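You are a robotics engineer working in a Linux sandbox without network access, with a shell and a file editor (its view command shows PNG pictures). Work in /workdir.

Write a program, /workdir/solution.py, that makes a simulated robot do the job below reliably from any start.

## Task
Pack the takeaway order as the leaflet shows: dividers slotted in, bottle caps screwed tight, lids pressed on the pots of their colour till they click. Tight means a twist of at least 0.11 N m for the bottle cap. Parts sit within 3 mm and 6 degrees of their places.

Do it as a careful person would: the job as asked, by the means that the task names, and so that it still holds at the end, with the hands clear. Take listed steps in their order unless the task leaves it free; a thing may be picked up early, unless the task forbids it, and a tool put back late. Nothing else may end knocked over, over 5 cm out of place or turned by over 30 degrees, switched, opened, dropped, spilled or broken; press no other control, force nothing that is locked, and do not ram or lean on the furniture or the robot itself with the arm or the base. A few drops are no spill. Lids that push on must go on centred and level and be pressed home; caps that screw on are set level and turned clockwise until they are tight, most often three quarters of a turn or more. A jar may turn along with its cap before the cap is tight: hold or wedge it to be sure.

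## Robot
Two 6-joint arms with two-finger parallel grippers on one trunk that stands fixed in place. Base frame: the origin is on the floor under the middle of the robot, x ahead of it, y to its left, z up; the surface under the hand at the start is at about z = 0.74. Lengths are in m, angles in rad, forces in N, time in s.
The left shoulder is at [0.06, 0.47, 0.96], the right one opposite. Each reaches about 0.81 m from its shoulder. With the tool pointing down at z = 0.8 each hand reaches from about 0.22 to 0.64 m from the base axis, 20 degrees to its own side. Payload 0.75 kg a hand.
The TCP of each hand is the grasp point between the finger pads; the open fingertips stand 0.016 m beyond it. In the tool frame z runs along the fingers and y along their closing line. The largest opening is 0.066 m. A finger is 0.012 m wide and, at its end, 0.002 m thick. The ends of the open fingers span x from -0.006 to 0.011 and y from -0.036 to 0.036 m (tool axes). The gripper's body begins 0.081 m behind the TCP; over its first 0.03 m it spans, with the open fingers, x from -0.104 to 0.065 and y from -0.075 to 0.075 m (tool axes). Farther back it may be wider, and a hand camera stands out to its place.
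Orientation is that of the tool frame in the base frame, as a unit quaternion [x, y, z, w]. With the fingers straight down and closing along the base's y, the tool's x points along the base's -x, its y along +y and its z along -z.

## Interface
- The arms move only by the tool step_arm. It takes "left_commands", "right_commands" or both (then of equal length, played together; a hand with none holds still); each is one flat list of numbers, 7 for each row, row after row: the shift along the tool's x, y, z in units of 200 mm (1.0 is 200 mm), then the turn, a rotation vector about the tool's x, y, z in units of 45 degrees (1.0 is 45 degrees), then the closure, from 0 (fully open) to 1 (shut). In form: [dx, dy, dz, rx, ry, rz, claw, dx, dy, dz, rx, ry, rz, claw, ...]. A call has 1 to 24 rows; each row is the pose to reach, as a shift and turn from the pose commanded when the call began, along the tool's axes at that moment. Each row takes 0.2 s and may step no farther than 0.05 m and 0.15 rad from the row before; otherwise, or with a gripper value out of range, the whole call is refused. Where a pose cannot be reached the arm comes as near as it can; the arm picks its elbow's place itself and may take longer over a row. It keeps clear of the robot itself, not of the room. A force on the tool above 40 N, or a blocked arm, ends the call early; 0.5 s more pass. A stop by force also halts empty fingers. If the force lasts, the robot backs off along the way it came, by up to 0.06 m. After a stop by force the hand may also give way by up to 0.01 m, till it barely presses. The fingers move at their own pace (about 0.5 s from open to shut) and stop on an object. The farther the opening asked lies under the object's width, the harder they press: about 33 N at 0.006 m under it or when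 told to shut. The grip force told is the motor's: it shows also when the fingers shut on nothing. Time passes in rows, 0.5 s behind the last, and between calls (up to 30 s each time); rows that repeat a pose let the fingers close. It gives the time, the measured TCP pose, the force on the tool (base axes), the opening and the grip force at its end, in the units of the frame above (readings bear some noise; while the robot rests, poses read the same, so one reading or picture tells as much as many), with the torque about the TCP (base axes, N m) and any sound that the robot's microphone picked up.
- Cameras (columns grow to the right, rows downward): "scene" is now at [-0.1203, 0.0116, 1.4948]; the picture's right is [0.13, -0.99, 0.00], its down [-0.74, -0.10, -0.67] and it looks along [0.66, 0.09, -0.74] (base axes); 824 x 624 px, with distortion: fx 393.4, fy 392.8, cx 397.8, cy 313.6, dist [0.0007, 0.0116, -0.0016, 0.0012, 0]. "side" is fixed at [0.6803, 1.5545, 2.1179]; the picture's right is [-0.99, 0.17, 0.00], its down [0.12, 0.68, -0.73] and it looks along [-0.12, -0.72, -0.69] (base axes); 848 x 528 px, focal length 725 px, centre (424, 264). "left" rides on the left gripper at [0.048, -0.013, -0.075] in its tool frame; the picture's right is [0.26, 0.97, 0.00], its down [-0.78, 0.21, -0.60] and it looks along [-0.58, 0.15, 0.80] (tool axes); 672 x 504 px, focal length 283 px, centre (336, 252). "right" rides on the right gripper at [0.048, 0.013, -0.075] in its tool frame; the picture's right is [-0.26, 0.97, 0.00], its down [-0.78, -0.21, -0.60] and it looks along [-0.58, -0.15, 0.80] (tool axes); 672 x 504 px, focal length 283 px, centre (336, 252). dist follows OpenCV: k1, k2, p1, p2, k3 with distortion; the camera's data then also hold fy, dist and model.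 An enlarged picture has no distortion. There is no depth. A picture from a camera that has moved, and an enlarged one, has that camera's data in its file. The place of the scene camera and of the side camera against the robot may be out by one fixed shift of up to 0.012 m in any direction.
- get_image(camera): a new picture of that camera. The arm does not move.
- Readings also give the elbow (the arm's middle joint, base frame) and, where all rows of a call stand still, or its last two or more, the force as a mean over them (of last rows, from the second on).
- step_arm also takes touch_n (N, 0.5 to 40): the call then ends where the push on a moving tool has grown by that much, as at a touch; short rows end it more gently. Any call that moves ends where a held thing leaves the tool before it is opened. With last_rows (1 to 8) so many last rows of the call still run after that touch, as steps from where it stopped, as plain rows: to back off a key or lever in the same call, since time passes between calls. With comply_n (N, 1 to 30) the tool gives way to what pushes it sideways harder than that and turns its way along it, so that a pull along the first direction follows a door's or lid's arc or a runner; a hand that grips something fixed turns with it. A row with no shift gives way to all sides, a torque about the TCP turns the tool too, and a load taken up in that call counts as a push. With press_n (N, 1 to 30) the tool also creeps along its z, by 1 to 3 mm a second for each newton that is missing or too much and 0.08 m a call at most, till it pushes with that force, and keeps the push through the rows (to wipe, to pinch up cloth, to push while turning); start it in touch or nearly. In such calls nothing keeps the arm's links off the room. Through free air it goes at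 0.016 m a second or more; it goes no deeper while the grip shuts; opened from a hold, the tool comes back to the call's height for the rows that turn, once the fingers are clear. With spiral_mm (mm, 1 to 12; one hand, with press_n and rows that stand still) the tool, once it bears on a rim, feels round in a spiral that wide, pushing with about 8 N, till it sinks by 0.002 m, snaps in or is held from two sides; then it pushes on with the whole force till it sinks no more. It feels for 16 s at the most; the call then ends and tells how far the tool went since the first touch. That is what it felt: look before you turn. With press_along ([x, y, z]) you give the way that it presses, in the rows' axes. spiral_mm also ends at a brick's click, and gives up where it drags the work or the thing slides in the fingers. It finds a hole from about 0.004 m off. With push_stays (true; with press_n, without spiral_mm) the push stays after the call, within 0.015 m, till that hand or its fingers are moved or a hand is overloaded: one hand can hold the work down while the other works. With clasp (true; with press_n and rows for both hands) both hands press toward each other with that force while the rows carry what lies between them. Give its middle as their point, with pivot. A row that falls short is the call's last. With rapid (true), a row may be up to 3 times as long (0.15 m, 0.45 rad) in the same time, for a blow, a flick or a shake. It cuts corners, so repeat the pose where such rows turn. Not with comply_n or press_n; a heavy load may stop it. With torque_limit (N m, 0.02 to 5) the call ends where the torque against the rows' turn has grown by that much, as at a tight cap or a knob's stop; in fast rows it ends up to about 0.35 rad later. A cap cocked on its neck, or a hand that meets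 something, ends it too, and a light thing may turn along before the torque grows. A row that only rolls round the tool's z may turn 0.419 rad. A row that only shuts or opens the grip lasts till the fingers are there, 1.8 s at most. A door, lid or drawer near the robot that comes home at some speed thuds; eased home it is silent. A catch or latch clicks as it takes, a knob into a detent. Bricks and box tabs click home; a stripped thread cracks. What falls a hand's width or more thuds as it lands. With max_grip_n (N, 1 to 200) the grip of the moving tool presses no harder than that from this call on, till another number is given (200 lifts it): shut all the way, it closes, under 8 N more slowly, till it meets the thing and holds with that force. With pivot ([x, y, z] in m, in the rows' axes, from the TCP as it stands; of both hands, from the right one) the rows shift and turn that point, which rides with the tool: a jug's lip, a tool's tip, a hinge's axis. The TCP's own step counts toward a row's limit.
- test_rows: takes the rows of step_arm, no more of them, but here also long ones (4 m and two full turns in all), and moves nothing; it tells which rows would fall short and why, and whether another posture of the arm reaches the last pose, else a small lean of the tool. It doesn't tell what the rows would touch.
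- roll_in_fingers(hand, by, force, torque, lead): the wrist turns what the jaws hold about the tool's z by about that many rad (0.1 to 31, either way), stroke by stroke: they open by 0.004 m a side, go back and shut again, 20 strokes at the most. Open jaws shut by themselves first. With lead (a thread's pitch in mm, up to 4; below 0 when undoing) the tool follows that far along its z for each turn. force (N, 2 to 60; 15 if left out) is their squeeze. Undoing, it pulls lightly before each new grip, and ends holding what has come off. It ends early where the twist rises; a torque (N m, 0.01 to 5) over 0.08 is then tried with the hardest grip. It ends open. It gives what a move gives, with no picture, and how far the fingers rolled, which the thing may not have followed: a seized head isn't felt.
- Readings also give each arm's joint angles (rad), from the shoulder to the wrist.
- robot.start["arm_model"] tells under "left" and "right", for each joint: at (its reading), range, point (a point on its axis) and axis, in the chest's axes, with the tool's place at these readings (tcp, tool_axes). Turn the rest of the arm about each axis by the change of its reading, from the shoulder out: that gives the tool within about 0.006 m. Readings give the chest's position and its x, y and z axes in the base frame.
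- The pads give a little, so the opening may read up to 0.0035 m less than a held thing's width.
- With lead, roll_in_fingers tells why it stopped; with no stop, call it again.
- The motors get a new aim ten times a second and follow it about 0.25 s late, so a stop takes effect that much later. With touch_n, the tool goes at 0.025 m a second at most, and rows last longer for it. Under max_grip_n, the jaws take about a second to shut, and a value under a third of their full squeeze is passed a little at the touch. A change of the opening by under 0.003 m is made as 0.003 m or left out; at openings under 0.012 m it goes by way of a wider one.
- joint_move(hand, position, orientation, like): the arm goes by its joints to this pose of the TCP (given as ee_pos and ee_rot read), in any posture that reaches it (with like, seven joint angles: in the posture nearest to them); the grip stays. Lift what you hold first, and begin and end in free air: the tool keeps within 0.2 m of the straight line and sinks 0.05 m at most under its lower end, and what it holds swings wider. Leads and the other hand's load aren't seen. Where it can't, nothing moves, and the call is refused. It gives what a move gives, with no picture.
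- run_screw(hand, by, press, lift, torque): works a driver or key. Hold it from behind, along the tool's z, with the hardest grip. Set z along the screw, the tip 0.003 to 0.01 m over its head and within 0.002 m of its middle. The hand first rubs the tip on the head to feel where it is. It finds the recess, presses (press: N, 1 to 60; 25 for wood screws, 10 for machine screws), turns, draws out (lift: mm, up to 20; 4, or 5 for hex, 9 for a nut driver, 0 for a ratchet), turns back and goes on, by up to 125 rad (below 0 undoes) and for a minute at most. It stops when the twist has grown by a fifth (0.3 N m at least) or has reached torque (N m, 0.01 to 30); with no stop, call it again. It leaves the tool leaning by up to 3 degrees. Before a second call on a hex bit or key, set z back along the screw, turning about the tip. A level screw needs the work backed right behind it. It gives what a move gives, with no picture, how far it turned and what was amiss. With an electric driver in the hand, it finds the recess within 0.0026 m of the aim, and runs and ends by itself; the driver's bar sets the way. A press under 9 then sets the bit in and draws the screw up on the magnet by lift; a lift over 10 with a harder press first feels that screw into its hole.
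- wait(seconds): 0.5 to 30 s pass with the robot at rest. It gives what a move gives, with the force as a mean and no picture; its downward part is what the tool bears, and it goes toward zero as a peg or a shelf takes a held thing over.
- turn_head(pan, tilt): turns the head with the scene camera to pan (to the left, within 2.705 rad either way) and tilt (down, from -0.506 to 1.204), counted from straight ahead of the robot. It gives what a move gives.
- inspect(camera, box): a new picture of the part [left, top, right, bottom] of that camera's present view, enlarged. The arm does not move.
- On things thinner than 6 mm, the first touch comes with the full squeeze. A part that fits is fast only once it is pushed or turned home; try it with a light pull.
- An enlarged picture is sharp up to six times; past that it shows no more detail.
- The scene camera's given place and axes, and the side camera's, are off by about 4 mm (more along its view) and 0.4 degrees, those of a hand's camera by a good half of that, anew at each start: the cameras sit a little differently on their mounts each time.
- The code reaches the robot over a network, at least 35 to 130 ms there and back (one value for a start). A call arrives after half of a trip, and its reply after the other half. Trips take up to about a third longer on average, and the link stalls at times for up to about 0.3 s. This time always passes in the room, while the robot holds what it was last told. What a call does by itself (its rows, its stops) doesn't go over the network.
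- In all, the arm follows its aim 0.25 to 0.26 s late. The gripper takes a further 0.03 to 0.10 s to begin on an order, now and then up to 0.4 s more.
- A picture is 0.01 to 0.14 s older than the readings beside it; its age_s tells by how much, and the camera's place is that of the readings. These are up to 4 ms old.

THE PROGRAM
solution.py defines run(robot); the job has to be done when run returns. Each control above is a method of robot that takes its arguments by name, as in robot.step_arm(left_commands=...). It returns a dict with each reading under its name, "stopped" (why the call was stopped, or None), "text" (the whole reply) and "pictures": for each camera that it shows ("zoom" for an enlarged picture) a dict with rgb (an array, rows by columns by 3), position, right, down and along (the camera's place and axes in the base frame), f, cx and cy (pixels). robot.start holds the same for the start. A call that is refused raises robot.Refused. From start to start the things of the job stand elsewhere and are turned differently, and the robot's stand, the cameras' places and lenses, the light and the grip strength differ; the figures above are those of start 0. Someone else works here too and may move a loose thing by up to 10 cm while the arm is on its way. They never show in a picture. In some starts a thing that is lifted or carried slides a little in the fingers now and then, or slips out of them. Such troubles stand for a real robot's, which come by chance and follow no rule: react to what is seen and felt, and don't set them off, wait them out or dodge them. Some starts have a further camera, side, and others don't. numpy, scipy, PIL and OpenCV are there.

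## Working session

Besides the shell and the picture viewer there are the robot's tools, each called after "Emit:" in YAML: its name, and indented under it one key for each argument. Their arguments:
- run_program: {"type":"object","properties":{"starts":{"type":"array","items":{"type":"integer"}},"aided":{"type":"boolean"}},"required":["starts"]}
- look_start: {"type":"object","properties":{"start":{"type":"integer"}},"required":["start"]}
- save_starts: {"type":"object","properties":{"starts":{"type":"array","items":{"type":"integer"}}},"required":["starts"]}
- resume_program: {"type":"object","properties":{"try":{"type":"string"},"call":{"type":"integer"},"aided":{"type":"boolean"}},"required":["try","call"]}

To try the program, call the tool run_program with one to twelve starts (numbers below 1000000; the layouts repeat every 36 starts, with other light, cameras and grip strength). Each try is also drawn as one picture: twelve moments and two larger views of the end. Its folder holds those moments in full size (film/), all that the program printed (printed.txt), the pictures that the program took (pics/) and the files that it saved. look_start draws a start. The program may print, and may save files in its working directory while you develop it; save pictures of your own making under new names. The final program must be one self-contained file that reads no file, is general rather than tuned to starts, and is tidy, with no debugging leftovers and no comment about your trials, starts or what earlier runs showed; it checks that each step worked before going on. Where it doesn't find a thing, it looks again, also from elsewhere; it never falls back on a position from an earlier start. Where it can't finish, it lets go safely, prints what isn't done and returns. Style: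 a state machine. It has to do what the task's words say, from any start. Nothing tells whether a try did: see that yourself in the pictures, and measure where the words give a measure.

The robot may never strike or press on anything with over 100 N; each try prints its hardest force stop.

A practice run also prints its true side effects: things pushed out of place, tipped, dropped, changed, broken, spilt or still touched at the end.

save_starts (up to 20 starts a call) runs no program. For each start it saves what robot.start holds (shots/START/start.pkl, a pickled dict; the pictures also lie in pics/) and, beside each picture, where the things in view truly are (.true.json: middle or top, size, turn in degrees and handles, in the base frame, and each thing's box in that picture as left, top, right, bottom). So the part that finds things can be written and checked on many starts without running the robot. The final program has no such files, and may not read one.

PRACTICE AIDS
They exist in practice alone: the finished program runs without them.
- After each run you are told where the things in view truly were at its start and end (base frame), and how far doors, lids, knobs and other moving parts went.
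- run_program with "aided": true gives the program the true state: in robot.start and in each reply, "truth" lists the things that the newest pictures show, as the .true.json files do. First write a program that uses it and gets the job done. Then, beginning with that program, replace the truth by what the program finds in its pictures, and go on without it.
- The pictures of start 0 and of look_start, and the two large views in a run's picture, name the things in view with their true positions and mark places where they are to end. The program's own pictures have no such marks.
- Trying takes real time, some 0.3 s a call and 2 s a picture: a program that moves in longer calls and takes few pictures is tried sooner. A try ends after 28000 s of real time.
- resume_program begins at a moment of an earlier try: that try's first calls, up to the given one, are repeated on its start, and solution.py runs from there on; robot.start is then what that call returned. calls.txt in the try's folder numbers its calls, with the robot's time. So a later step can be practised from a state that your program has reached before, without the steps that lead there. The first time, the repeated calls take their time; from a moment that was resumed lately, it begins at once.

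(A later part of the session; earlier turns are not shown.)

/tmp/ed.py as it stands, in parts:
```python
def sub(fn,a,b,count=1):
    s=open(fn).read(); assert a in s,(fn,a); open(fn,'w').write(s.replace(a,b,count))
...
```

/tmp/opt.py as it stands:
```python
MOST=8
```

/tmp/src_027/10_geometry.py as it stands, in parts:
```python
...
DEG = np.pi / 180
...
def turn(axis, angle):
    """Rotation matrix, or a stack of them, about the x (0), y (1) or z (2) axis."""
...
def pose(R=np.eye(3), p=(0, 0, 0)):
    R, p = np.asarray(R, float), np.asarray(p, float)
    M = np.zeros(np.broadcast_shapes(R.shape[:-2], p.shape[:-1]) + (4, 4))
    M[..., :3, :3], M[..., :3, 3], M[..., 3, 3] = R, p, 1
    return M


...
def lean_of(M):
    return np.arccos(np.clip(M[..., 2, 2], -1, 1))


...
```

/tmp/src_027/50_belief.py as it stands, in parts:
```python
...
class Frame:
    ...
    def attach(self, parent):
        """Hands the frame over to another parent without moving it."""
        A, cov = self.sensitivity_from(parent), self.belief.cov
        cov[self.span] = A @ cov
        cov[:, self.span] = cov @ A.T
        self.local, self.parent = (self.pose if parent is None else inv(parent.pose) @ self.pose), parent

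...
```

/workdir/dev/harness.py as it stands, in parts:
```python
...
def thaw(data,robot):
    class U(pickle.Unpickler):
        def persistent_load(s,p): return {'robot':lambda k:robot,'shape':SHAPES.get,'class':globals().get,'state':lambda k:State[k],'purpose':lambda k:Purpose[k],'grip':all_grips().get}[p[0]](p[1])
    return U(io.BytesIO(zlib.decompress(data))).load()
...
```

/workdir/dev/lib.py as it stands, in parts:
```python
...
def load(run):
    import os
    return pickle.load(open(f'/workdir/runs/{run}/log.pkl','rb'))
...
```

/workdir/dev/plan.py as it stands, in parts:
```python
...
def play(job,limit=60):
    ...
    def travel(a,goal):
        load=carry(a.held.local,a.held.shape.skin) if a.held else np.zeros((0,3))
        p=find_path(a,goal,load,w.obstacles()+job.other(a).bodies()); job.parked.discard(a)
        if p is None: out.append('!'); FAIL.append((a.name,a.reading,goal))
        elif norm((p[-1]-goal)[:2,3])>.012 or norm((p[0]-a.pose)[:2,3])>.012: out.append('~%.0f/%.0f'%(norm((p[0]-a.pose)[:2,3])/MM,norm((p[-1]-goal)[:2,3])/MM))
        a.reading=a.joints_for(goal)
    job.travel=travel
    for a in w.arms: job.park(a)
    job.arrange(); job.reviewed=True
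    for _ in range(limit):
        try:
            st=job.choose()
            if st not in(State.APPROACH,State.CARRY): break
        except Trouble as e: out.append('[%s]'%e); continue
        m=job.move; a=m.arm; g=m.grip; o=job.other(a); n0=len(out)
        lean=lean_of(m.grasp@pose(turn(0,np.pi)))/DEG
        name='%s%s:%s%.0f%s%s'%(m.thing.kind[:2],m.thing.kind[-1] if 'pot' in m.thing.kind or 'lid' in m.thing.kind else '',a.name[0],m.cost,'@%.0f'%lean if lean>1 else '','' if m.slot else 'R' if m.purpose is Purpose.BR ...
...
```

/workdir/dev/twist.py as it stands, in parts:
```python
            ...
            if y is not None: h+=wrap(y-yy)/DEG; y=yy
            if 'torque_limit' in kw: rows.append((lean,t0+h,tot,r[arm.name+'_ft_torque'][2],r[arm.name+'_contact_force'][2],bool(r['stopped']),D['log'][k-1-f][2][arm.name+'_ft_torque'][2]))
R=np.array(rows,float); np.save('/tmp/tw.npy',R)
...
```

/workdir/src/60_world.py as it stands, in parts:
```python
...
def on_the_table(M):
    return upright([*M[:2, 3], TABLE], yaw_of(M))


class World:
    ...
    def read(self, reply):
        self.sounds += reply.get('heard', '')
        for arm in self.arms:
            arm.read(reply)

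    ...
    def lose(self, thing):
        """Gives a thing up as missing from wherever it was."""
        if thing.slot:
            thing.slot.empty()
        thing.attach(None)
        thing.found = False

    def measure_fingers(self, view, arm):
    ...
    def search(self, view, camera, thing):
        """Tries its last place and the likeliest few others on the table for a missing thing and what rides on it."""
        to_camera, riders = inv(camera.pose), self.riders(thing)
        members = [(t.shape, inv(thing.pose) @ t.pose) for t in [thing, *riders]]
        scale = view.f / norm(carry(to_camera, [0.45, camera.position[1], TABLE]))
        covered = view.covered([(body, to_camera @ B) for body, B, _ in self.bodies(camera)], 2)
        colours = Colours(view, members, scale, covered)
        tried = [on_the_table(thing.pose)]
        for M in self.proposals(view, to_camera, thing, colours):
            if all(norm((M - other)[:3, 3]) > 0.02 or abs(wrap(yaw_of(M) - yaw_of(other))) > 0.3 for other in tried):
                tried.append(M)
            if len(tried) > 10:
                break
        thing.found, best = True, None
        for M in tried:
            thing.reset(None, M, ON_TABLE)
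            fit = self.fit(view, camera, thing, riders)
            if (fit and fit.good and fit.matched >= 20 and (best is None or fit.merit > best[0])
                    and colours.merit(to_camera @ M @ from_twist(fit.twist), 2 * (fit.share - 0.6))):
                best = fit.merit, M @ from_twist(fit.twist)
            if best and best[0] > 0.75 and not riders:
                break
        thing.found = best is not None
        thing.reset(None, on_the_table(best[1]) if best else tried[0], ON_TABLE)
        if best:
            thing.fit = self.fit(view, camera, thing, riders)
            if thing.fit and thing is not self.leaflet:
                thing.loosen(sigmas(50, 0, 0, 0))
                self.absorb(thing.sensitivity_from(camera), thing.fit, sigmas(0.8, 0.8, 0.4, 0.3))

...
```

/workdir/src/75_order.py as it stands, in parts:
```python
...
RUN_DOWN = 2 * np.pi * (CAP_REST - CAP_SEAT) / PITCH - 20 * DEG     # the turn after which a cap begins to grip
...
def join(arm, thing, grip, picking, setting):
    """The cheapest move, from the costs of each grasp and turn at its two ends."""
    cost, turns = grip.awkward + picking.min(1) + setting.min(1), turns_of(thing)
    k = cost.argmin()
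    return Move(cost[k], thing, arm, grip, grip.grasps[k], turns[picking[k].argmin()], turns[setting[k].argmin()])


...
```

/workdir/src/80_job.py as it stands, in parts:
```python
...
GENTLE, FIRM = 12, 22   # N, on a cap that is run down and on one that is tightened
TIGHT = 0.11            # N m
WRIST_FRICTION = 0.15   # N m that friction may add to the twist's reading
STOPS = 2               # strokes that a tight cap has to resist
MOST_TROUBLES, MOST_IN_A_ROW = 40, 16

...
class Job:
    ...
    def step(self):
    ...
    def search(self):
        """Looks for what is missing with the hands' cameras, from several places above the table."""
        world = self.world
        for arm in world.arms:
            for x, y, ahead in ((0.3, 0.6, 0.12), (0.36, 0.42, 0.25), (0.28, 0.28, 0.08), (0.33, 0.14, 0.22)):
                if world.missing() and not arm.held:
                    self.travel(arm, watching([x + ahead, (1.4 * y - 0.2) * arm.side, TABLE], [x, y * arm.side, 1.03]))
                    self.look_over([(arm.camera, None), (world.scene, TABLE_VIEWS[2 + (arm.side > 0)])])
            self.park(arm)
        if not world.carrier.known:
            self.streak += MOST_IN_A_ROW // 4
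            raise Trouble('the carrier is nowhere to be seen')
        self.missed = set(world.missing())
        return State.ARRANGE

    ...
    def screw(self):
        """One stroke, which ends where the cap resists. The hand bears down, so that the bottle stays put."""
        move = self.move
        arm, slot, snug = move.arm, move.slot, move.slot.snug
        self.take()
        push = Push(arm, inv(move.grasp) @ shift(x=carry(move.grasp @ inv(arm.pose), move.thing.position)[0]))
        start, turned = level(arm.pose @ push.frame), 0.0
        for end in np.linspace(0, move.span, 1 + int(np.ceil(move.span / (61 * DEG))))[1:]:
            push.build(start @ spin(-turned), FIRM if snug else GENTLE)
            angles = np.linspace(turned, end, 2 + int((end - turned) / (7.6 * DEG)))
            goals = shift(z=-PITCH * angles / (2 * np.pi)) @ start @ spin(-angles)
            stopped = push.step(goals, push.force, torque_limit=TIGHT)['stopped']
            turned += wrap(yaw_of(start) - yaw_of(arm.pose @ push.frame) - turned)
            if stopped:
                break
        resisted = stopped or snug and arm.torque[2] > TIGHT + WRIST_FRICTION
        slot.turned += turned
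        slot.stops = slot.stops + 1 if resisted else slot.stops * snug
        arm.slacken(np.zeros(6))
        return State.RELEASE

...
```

```bash
cd /workdir; python3 - <<'E'
exec(open('/tmp/ed.py').read())
sub('src/60_world.py','''        thing.attach(None)
        thing.found = False
''','''        thing.attach(None)
        thing.local, thing.found = on_the_table(thing.local), False
''')
sub('src/60_world.py','tried = [on_the_table(thing.pose)]','tried = [on_the_table(thing.pose)]')
E
sed -i 's/job.arrange(); job.reviewed=True/job.arrange(); job.reviewed=True; job.missed=set(w.missing())/' dev/plan.py
export OMP_NUM_THREADS=1 OPENBLAS_NUM_THREADS=1; (python3 dev/plan.py 0 1 2 3 4 5 6 7 8 > /tmp/l1 2>&1 & python3 dev/plan.py 9 10 11 12 13 14 15 16 17 > /tmp/l2 2>&1; wait); cat /tmp/l1 /tmp/l2 | cut -c1-330
```

```text
0 16s sh:l8@50
1 27s sh:r15@29OFFER40 sh:l4@22H16 sh:r14@29OFFER30 sh:l4@29H16 ret:r11@36R grt:r8@15R grd:r20@43R red:r9R
2 14s to:l9R
3 13s to:l7R grt:r10@29 grd:r10R
4 21s lo:l9@36 yet:r9@22R ret:r10@15R grt:r10R yed:r8@43
5 23s lo:l8@43 grt:r8R ret:r9@15R
6 26s grd:r17@43R to:l8R
7 24s sh:r12@36 to:l7@8R to:l5@22TIP-16 to:l6@12R
8 28s to:l10@8R to:l21@43TIP-16 yet:r11@43R grt:r9@22R ret:r9R red:r10@22R grd:r11R yed:r12@43R
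9 21s yet:r9@29R ret:r10@22R
10 26s ret:r10@22R grt:r8@8R grd:r13@36R red:r9@8R
11 18s to:l7R to:l10@22R
12 19s sh:r18@36OFFER50 sh:l3@29H-30 sh:r13@22 grd:l12@15R P:r12@29
13 18s sh:r14@29OFFER30 sh:l4@29H16 ret:r10@50 grt:r8R red:r9@50
14 30s ret:r11@29R grt:r9@15R yet:r10@15R yed:r9@8R
15 19s to:l14R grd:l9@8R
16 22s ret:r8R grt:r8@8R grd:r9R red:r9@8R
17 24s sh:r14@29OFFER30 sh:l4@29H16 sh:r14@29OFFER30 sh:l4@29H16 to:r11@36R grt:r10@29R grd:r9R
```

```bash
cd /workdir; python3 - <<'E'
exec(open('/tmp/ed.py').read())
sub('src/80_job.py','''            self.streak += MOST_IN_A_ROW // 4
''','')
sub('src/80_job.py','MOST_IN_A_ROW = 40, 16','MOST_IN_A_ROW = 40, 12')
E
cat dev/tight.py; export OMP_NUM_THREADS=1 OPENBLAS_NUM_THREADS=1; python3 dev/tight.py $(ls runs | grep ^027) | cut -c1-250; python3 dev/stats.py $(ls runs | grep ^027) | cut -c1-250
```

```text
"""tight.py RUN...: true turn of cap against bottle after every stroke."""
exec(open('/workdir/dev/lib.py').read())
for run in [a for a in sys.argv[1:] if a[0]!='-']:
    D=load(run); M=D['marks']; f=D['first']; line=[]; prev=None; cur=None
    for i,((n,st,data),(n2,_,data2)) in enumerate(zip(M,M[1:])):
        if st not in('SCREW',): continue
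        j2=thaw(data2,None); m=j2.move; p=m.thing.position
        def rel(k):
            T=D['log'][k-f][2].get('truth') or []
            c=[t for t in T if t['name']=='bottle cap' and norm(np.array(t['centre'][:2])-p[:2])<.025]; b=[t for t in T if t['name']=='ayran bottle' and norm(np.array(t['centre'][:2])-p[:2])<.025]
            return (c[0],b[0]) if c and b else None
        k0=max(k for k in range(n-6,n+3) if D['log'][k-f][0]=='get_image'); k1=[k for k in range(n2+1,min(n2+8,len(D['log'])+f)) if D['log'][k-f][0]=='get_image']
        if not k1: continue
        a,b=rel(k0),rel(k1[0]); slot=j2.slots.index(m.slot)
        if slot!=cur:
            if line: print(' '.join(line))
            line=[run[4:]+' slot%d'%slot]; tot=0; cur=slot
        S=''.join('S' if D['log'][k-f][2]['stopped'] else '.' for k in range(n+1,n2+1) if 'torque_limit' in D['log'][k-f][1])
        lean=lean_of(m.grasp@pose(turn(0,np.pi)))/DEG
        if a and b:
            d=(-(b[0]['yaw']-b[1]['yaw'])+(a[0]['yaw']-a[1]['yaw'])+10)%360-10; tot+=d; db=(a[1]['yaw']-b[1]['yaw']+10)%360-10
            line.append('| L%.0f %s %.0f b%.0f z%.1f'%(lean,S,tot,db,(b[0]['foot_top_z'][0]-b[1]['foot_top_z'][0])*1e3) if tot>430 else '')
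        else: line.append('| ?')
    print(' '.join(line))
start73 slot10  | L8 .... 505 b2 z108.0 | L8 . 540 b6 z108.0 | L8 S 539 b1 z108.0 | L8 . 539 b43 z108.0 | L8 S 539 b4 z108.0
start73 slot8  | L0 .... 513 b1 z108.0 | L0 S 535 b-3 z108.0 | L0 S 534 b25 z108.0
start73 slot9  | L0 .... 514 b1 z108.0 | L0 S 537 b-2 z108.0 | L0 S 540 b0 z108.0
start75 slot9     | L36 .. 481 b4 z109.0 | L29 . 516 b2 z108.0 | L29 . 541 b23 z108.0 | L22 S 540 b-1 z108.0
start75 slot10    | L36 .. 439 b3 z109.0 | L22 .. 505 b1 z108.0 | L22 . 540 b6 z108.0 | L22 . 541 b34 z108.0
start75 slot8    | L22 ... 483 b2 z109.0 | L15 . 529 b0 z108.0 | L15 S 533 b0 z108.0 | L15 S 533 b0 z108.0
start76 slot10    | L29 .. 467 b3 z109.0 | L22 . 504 b0 z108.0 | L15 . 539 b10 z108.0 | L15 S 539 b1 z108.0 | L15 S 540 b0 z108.0
start76 slot9   | L8 ... 509 b2 z108.0 | L8 S 541 b11 z108.0 | L8 S 541 b1 z108.0
start76 slot8  | L0 .... 509 b6 z108.0 | L0 S 533 b-1 z108.0 | L0 S 538 b1 z108.0
start78 slot9    | L29 .. 463 b7 z109.0 | L15 . 500 b1 z108.0 | L15 . 538 b6 z108.0 | L15 S 539 b0 z108.0 | L15 . 539 b32 z108.0
start78 slot10    
start78 slot8   | L15 ... 465 b2 z109.0 | L8 . 510 b0 z108.0 | L8 . 540 b14 z108.0 | L8 S 540 b-2 z108.0
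start80 slot10  | L0 ...... 490 b2 z109.0 | L8 . 529 b1 z108.0 | L8 S 531 b-1 z108.0 | L8 S 533 b0 z108.0
start80 slot8     | L29 .. 505 b1 z108.0 | L22 . 541 b10 z108.0 | L22 . 540 b37 z108.0 | L22 . 540 b44 z108.0
start80 slot9    | L22 .. 482 b5 z109.0 | L15 . 521 b0 z108.0 | L15 S 524 b-1 z108.0 | L15 . 539 b28 z108.0
start87 slot10     | L36 .. 437 b3 z109.0 | L29 .. 504 b1 z108.0 | L29 . 540 b9 z108.0 | L29 S 540 b1 z108.0 | L29 S 540 b2 z108.0
start87 slot9    | L22 .. 470 b3 z109.0 | L15 . 507 b0 z108.0 | L15 . 541 b2 z108.0 | L15 . 541 b32 z108.0 | L15 . 541 b35 z108.0 | L15 . 541 b44 z108.0 | L15 S 541 b7 z108.0 | L15 S 542 b0 z108.0
start87 slot8  | L8 .... 510 b3 z108.0 | L8 . 539 b8 z108.0 | L8 . 540 b28 z108.0 | L8 S 540 b0 z108.0 | L8 . 539 b30 z108.0 | L8 . 540 b30 z108.0 | L8 S 540 b-1 z108.0
start88 slot10    | L22 .. 468 b6 z109.0 | L15 . 506 b0 z108.0 | L15 . 540 b10 z108.0 | L15 S 541 b1 z108.0
start88 slot9  | L8 .... 507 b3 z108.0 | L8 S 538 b4 z108.0 | L8 S 538 b-1 z108.0
start88 slot8  | L0 .... 514 b1 z108.0 | L0 S 528 b-1 z108.0 | L0 S 540 b5 z108.0
start89 slot10   | L15 ... 483 b2 z109.0 | L8 . 512 b1 z108.0 | L8 . 540 b22 z108.0 | L8 S 540 b-2 z108.0 | L8 . 540 b35 z108.0
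start89 slot9  | L0 .... 514 b1 z108.0 | L0 S 523 b0 z108.0 | L0 S 541 b25 z108.0
start89 slot8  | L0 .... 508 b6 z108.0 | L0 S 526 b-1 z108.0 | L0 S 531 b-6 z108.0
027_start73
   ldiv 7/4
   sdiv 5/20 1/4 3/5
   toast 6/4>0.3 6/5>1.2 n3/2>0.4
   bottle 7/3>0.8 6/2>0.2 9/4>0.5 n9/-2>2.8 n6/4>0.6 n4/3>0.6
   cap 3/7 8/8 9/8
   screw l314:...... l517:.... l561:. l562:x l605:. l609:x l314:...... l516:.... l535:x l575:x l315:...... l517:.... l546:x l549:x
   pot r2/4 r2/5 8/4>1.0 4/4>0.5 4/4>0.7
   lid r2/7
027_start75
   ldiv 6/6
   sdiv 2/8 3/8
   toast r2/7 4/4>0.9 4/3>0.7
   bottle 12/2>0.6 7/2>1.9 n11/3>1.0 4/2>0.2 n7/1>1.4 n12/-3>0.6 n11/-2>2.4 n9/-2>1.9
   cap 3/8 13/9 3/5
   screw l104:.. l202:.. l299:.. l396:.. l494:.. l538:. l583:. l586:x r112:.. r224:.. r337:.. r449:.. r516:.. r560:. r604:. l120:.. l240:.. l368:... l495:... l539:. l547:x l553:x
   pot 6/4>0.5 13/3>1.6 5/4>1.5 n11/4>0.5
   lid 4/3 3/6 2/5
   press 7/20 8/22 8/24
027_start76
   ldiv 5/7
   sdiv 3/5 3/6
   toast 6/2>0.8 5/4>0.9
   bottle 6/3>0.5 5/2>0.8 5/4>1.3 n7/3>0.2 n12/-1>1.9 n12/-1>1.1 n11/-1>1.0
   cap 4/7 3/8 5/7
   screw l119:.. l238:.. l358:.. l478:.. l515:. l559:. l563:x l568:x l187:.... l374:.... l516:... l560:x l561:x l315:...... l517:.... l552:x l565:x
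   pot r2/5 r2/4 r2/6 4/4>0.6 4/5>0.5 4/4>0.1
   lid 8/4 7/6 6/10
   press 9/21 10/22
027_start78
   lid r2/7 2/5 2/5 7/4
   ldiv 7/17 7/5
   sdiv 2/4 2/4
   toast r2/3 6/4>1.2 4/3>1.9 n2/4>1.7 n5/3>0.1
   bottle 10/3>1.6 7/3>0.4 5/5>0.5 n4/-1>0.5 n6/2>0.4 n12/-0>0.9
   cap 9/10 3/6 4/7
   screw r119:.. r239:.. r359:.. r478:.. r515:. r559:. r562:x r605:. r172:... r359:.... r516:... r541:x r542:x l157:... l314:... l471:... l516:. l559:. l560:x
   pot 13/5>0.7 4/4>0.9 4/4>0.9 n3/4>0.6
   press 10/21 11/23 8/24
027_start80
   ldiv 5/7
   sdiv 3/7 3/6
   toast 5/4>1.4 10/4>1.0
   bottle 10/3>0.6 10/3>0.3 4/5>0.9 n6/2>0.7 n13/7>1.1 n14/5>0.9
   cap 10/14 13/10 4/6 4/5
   screw l180:... l495:...... l539:. l541:x l543:x l112:.. l216:.. l321:.. l425:.. l515:.. l559:. l603:. l647:. l134:... l269:... l404:... l516:.. l560:. l562:x l605:.
   pot r2/4 r2/5 r2/6 4/4>0.3 9/4>0.3 4/4>0.5
   lid r2/7 r2/7 r2/6 2/5 2/5 2/4
   press 8/21 10/22 10/21
027_start87
   ldiv 9/13 5/5
   sdiv 2/6 6/16 6/4
   toast r2/5 14/3>1.7
   bottle 9/3>1.0 5/3>2.6 n7/1>0.6 5/3>0.7 n10/-1>0.8 n10/4>2.0 n7/5>0.7 n11/5>1.0
   cap 5/7 5/11 3/6 5/8
   screw r89:.. r179:.. r269:.. r360:.. r450:.. r517:.. r561:. r561:x r563:x r120:.. r239:.. r359:.. r478:.. r515:. r559:. r603:. r646:. r690:. r700:x r704:x r315:...... r517:.... r561:. r605:. r607:x r651:. r694:. r696:x
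   pot 5/4>0.4 4/4>0.4 6/4>0.2
   lid r2/8 2/5 2/4 3/5
   press 8/21 10/20
027_start88
   ldiv 6/11
   sdiv 2/7 4/5
   toast 4/4>0.7 12/10>2.1 n10/4>0.7
   bottle 13/3>0.6 4/2>0.8 5/3>0.5 n4/6>0.9 n4/2>0.6 n6/-2>1.2
   cap 7/8 2/10 3/6
   screw l120:.. l240:.. l359:.. l478:.. l516:. l559:. l563:x l315:...... l517:.... l553:x l558:x l322:...... l517:.... l540:x l556:x
   pot r2/5 r2/7 8/5>0.4 4/5>0.5 6/4>0.2 n8/-2>0.8
   lid r2/5 r2/4 6/4 7/5 2/6
   press 7/20 9/22 9/24
027_start89
   ldiv 6/14 6/5
   sdiv 2/7 3/8
   toast 5/4>0.9 r2/6 6/5>1.2 n6/4>1.4
   bottle 5/3>0.7 4/3>0.3 9/4>1.5 n4/1>0.4 n10/-3>2.0 n7/2>0.8
   cap 6/14 4/3 11/12
   screw l157:... l322:... l487:... l516:. l559:. l561:x l604:. l322:...... l517:.... l537:x l575:x l315:...... l516:.... l534:x l536:x
   pot r2/6 6/5>0.9 11/4>0.6 5/4>0.2
   lid r2/5 7/5 6/4 7/4
   press 8/22 11/21 9/23
```

```bash
cd /workdir; cat dev/twist.py; cat > /tmp/t1.py <<'E'
exec(open('/workdir/dev/lib.py').read())
for run in sys.argv[1:]:
    D=load(run); M=D['marks']; f=D['first']; cur=None; line=[]
    for (n,st,data),(n2,_,data2) in zip(M,M[1:]):
        if st!='SCREW': continue
        j1=thaw(data,None); m=j1.move; p=m.thing.position; slot=j1.slots.index(m.slot)
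        if slot!=cur:
            if line: print(' '.join(line))
            line=[run[4:]+' s%d'%slot]; cur=slot; tot=0
        def rel(k):
            T=D['log'][k-f][2].get('truth') or []
            c=[t for t in T if t['name']=='bottle cap' and norm(np.array(t['centre'][:2])-p[:2])<.025]; b=[t for t in T if t['name']=='ayran bottle' and norm(np.array(t['centre'][:2])-p[:2])<.025]
            return (c[0],b[0]) if c and b else None
        k0=max(k for k in range(n-6,n+3) if D['log'][k-f][0]=='get_image'); k1=[k for k in range(n2+1,min(n2+8,len(D['log'])+f)) if D['log'][k-f][0]=='get_image']
        a,b=rel(k0),rel(k1[0])
        if not(a and b): continue
        d=(-(b[0]['yaw']-b[1]['yaw'])+(a[0]['yaw']-a[1]['yaw'])+10)%360-10; tot+=d; db=(a[1]['yaw']-b[1]['yaw']+10)%360-10
        ks=[k for k in range(n+1,n2+1) if 'torque_limit' in D['log'][k-f][1]]; nm=m.arm.name
        T=lambda k: D['log'][k-f][2][nm+'_ft_torque'][2]
        if tot>490: line.append('| L%.0f %d b%d T%.2f>%.2f%s F%.0f'%(lean_of(m.grasp@pose(turn(0,np.pi)))/DEG,tot,db,T(ks[0]-1),T(ks[-1]),'S' if D['log'][ks[-1]-f][2]['stopped'] else '',D['log'][ks[-1]-f][2][nm+'_contact_force'][2]))
        elif tot>200 and len(line)==1: line.append('free %s'%[round(T(k),2) for k in ks])
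    print(' '.join(line))
E
python3 /tmp/t1.py $(ls runs | grep ^027) | cut -c1-260
```

```text
"""twist.py RUN...: torque read at the end of each turning call against the cap's true turn."""
exec(open('/workdir/dev/lib.py').read())
rows=[]
for run in [a for a in sys.argv[1:] if a[0]!='-']:
    D=load(run); M=D['marks']; f=D['first']; cur=None
    for i,((n,st,data),(n2,_,data2)) in enumerate(zip(M,M[1:])):
        if st not in('SCREW',): continue
        j2=thaw(data2,None); m=j2.move; p=m.thing.position; arm=m.arm
        def rel(k):
            T=D['log'][k-f][2].get('truth') or []
            c=[t for t in T if t['name']=='bottle cap' and norm(np.array(t['centre'][:2])-p[:2])<.025]; b=[t for t in T if t['name']=='ayran bottle' and norm(np.array(t['centre'][:2])-p[:2])<.025]
            return (c[0],b[0]) if c and b else None
        k0=max(k for k in range(n-6,n+3) if D['log'][k-f][0]=='get_image'); k1=[k for k in range(n2+1,min(n2+8,len(D['log'])+f)) if D['log'][k-f][0]=='get_image']
        if not k1: continue
        a,b=rel(k0),rel(k1[0]); slot=j2.slots.index(m.slot)
        if slot!=cur: tot=0; cur=slot
        if not(a and b): continue
        lean=lean_of(m.grasp@pose(turn(0,np.pi)))/DEG; t0=tot
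        tot+=(-(b[0]['yaw']-b[1]['yaw'])+(a[0]['yaw']-a[1]['yaw'])+10)%360-10; y=None; h=0
        for k in range(n+1,n2+1):
            name,kw,r=D['log'][k-f]
            if name!='step_arm': continue
            yy=yaw_of(arm.pose_at(qread(r,arm.name))@inv(m.grasp))
            if 'max_grip_n' in kw: y=yy
            if y is not None: h+=wrap(y-yy)/DEG; y=yy
            if 'torque_limit' in kw: rows.append((lean,t0+h,tot,r[arm.name+'_ft_torque'][2],r[arm.name+'_contact_force'][2],bool(r['stopped']),D['log'][k-1-f][2][arm.name+'_ft_torque'][2]))
R=np.array(rows,float); np.save('/tmp/tw.npy',R)
ims=[]
for lo,hi in((0,1),(7,23),(28,40)):
    s=R[(R[:,0]>=lo)&(R[:,0]<=hi)]; u=s[s[:,5]==0]; v=s[s[:,5]==1]
    ims.append(plot([np.r_[u[:,3],np.full(len(v),np.nan)][:len(u)]],x=u[:,1],title='lean %d-%d Tz of unstopped calls; stops at %s'%(lo,hi,np.sort(v[:,1])[:8].round()),W=1400,H=330))
sheet(ims,Wd=1404)
start73 s10 free [0.02, 0.03, 0.04, 0.02, 0.03, 0.03] | L8 505 b2 T0.04>0.07 F13 | L8 540 b6 T0.03>0.19 F18 | L8 539 b1 T-0.03>-0.02S F4 | L8 539 b43 T0.00>0.20 F24 | L8 539 b4 T-0.04>-0.06S F1
start73 s8 free [0.05, 0.01, 0.0, -0.01, 0.03, 0.03] | L0 513 b1 T0.01>0.09 F7 | L0 535 b-3 T0.02>-0.06S F-2 | L0 534 b25 T0.00>-0.10S F1
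start73 s9 free [0.04, 0.03, 0.0, 0.01, 0.07, 0.04] | L0 514 b1 T0.00>0.08 F8 | L0 537 b-2 T-0.06>-0.08S F1 | L0 540 b0 T0.02>0.02S F0
start75 s9 free [-0.03, 0.11] | L29 516 b2 T-0.12>0.24 F21 | L29 541 b23 T-0.05>0.30 F22 | L22 540 b-1 T-0.13>-0.04S F-0
start75 s10 free [-0.03, 0.14] | L22 505 b1 T-0.09>0.14 F13 | L22 540 b6 T-0.04>0.30 F22 | L22 541 b34 T0.02>0.28 F18
start75 s8 free [-0.03, 0.14] | L15 529 b0 T0.04>0.18 F20 | L15 533 b0 T-0.13>-0.01S F-2 | L15 533 b0 T-0.05>-0.02S F1
start76 s10 free [0.02, 0.15] | L22 504 b0 T0.02>0.07 F11 | L15 539 b10 T0.05>0.25 F22 | L15 539 b1 T-0.05>-0.05S F-2 | L15 540 b0 T-0.02>-0.02S F-3
start76 s9 free [0.03, -0.01, 0.08, 0.11] | L8 509 b2 T-0.07>0.07 F10 | L8 541 b11 T-0.02>0.00S F-0 | L8 541 b1 T-0.02>-0.01S F-2
start76 s8 free [0.06, 0.06, 0.04, 0.0, 0.05, 0.02] | L0 509 b6 T0.03>0.02 F9 | L0 533 b-1 T0.04>-0.06S F0 | L0 538 b1 T0.00>-0.07S F1
start78 s9 free [0.0, 0.14] | L15 500 b1 T-0.07>0.07 F12 | L15 538 b6 T0.04>0.20 F27 | L15 539 b0 T0.04>-0.03S F5 | L15 539 b32 T0.02>0.30 F19Traceback (most recent call last):
  File "/tmp/t1.py", line 15, in <module>
    a,b=rel(k0),rel(k1[0])
                    ~~^^^
IndexError: list index out of range
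```

```bash
cd /workdir; python3 - <<'E'
exec(open('/tmp/ed.py').read())
sub('src/80_job.py','''TIGHT = 0.11            # N m
WRIST_FRICTION = 0.15   # N m that friction may add to the twist's reading
''','''TIGHT, SURE = 0.11, 0.165       # N m that a cap needs, and that it is given at the last
''')
sub('src/80_job.py','''            stopped = push.step(goals, push.force, torque_limit=TIGHT)['stopped']
''','''            stopped = push.step(goals, push.force, torque_limit=SURE if snug and slot.stops else TIGHT)['stopped']
''')
sub('src/80_job.py','''        resisted = stopped or snug and arm.torque[2] > TIGHT + WRIST_FRICTION
        slot.turned += turned
''','''        slot.turned += turned
        resisted = stopped or slot.turned > RUN_DOWN + 30 * DEG and arm.torque[2] > SURE
''')
E
rm -rf /tmp/src_028; cp -r src /tmp/src_028; dev/build.sh dev/harness.py dev/x_run.py /tmp/opt.py
```

```text
2549 solution.py
```

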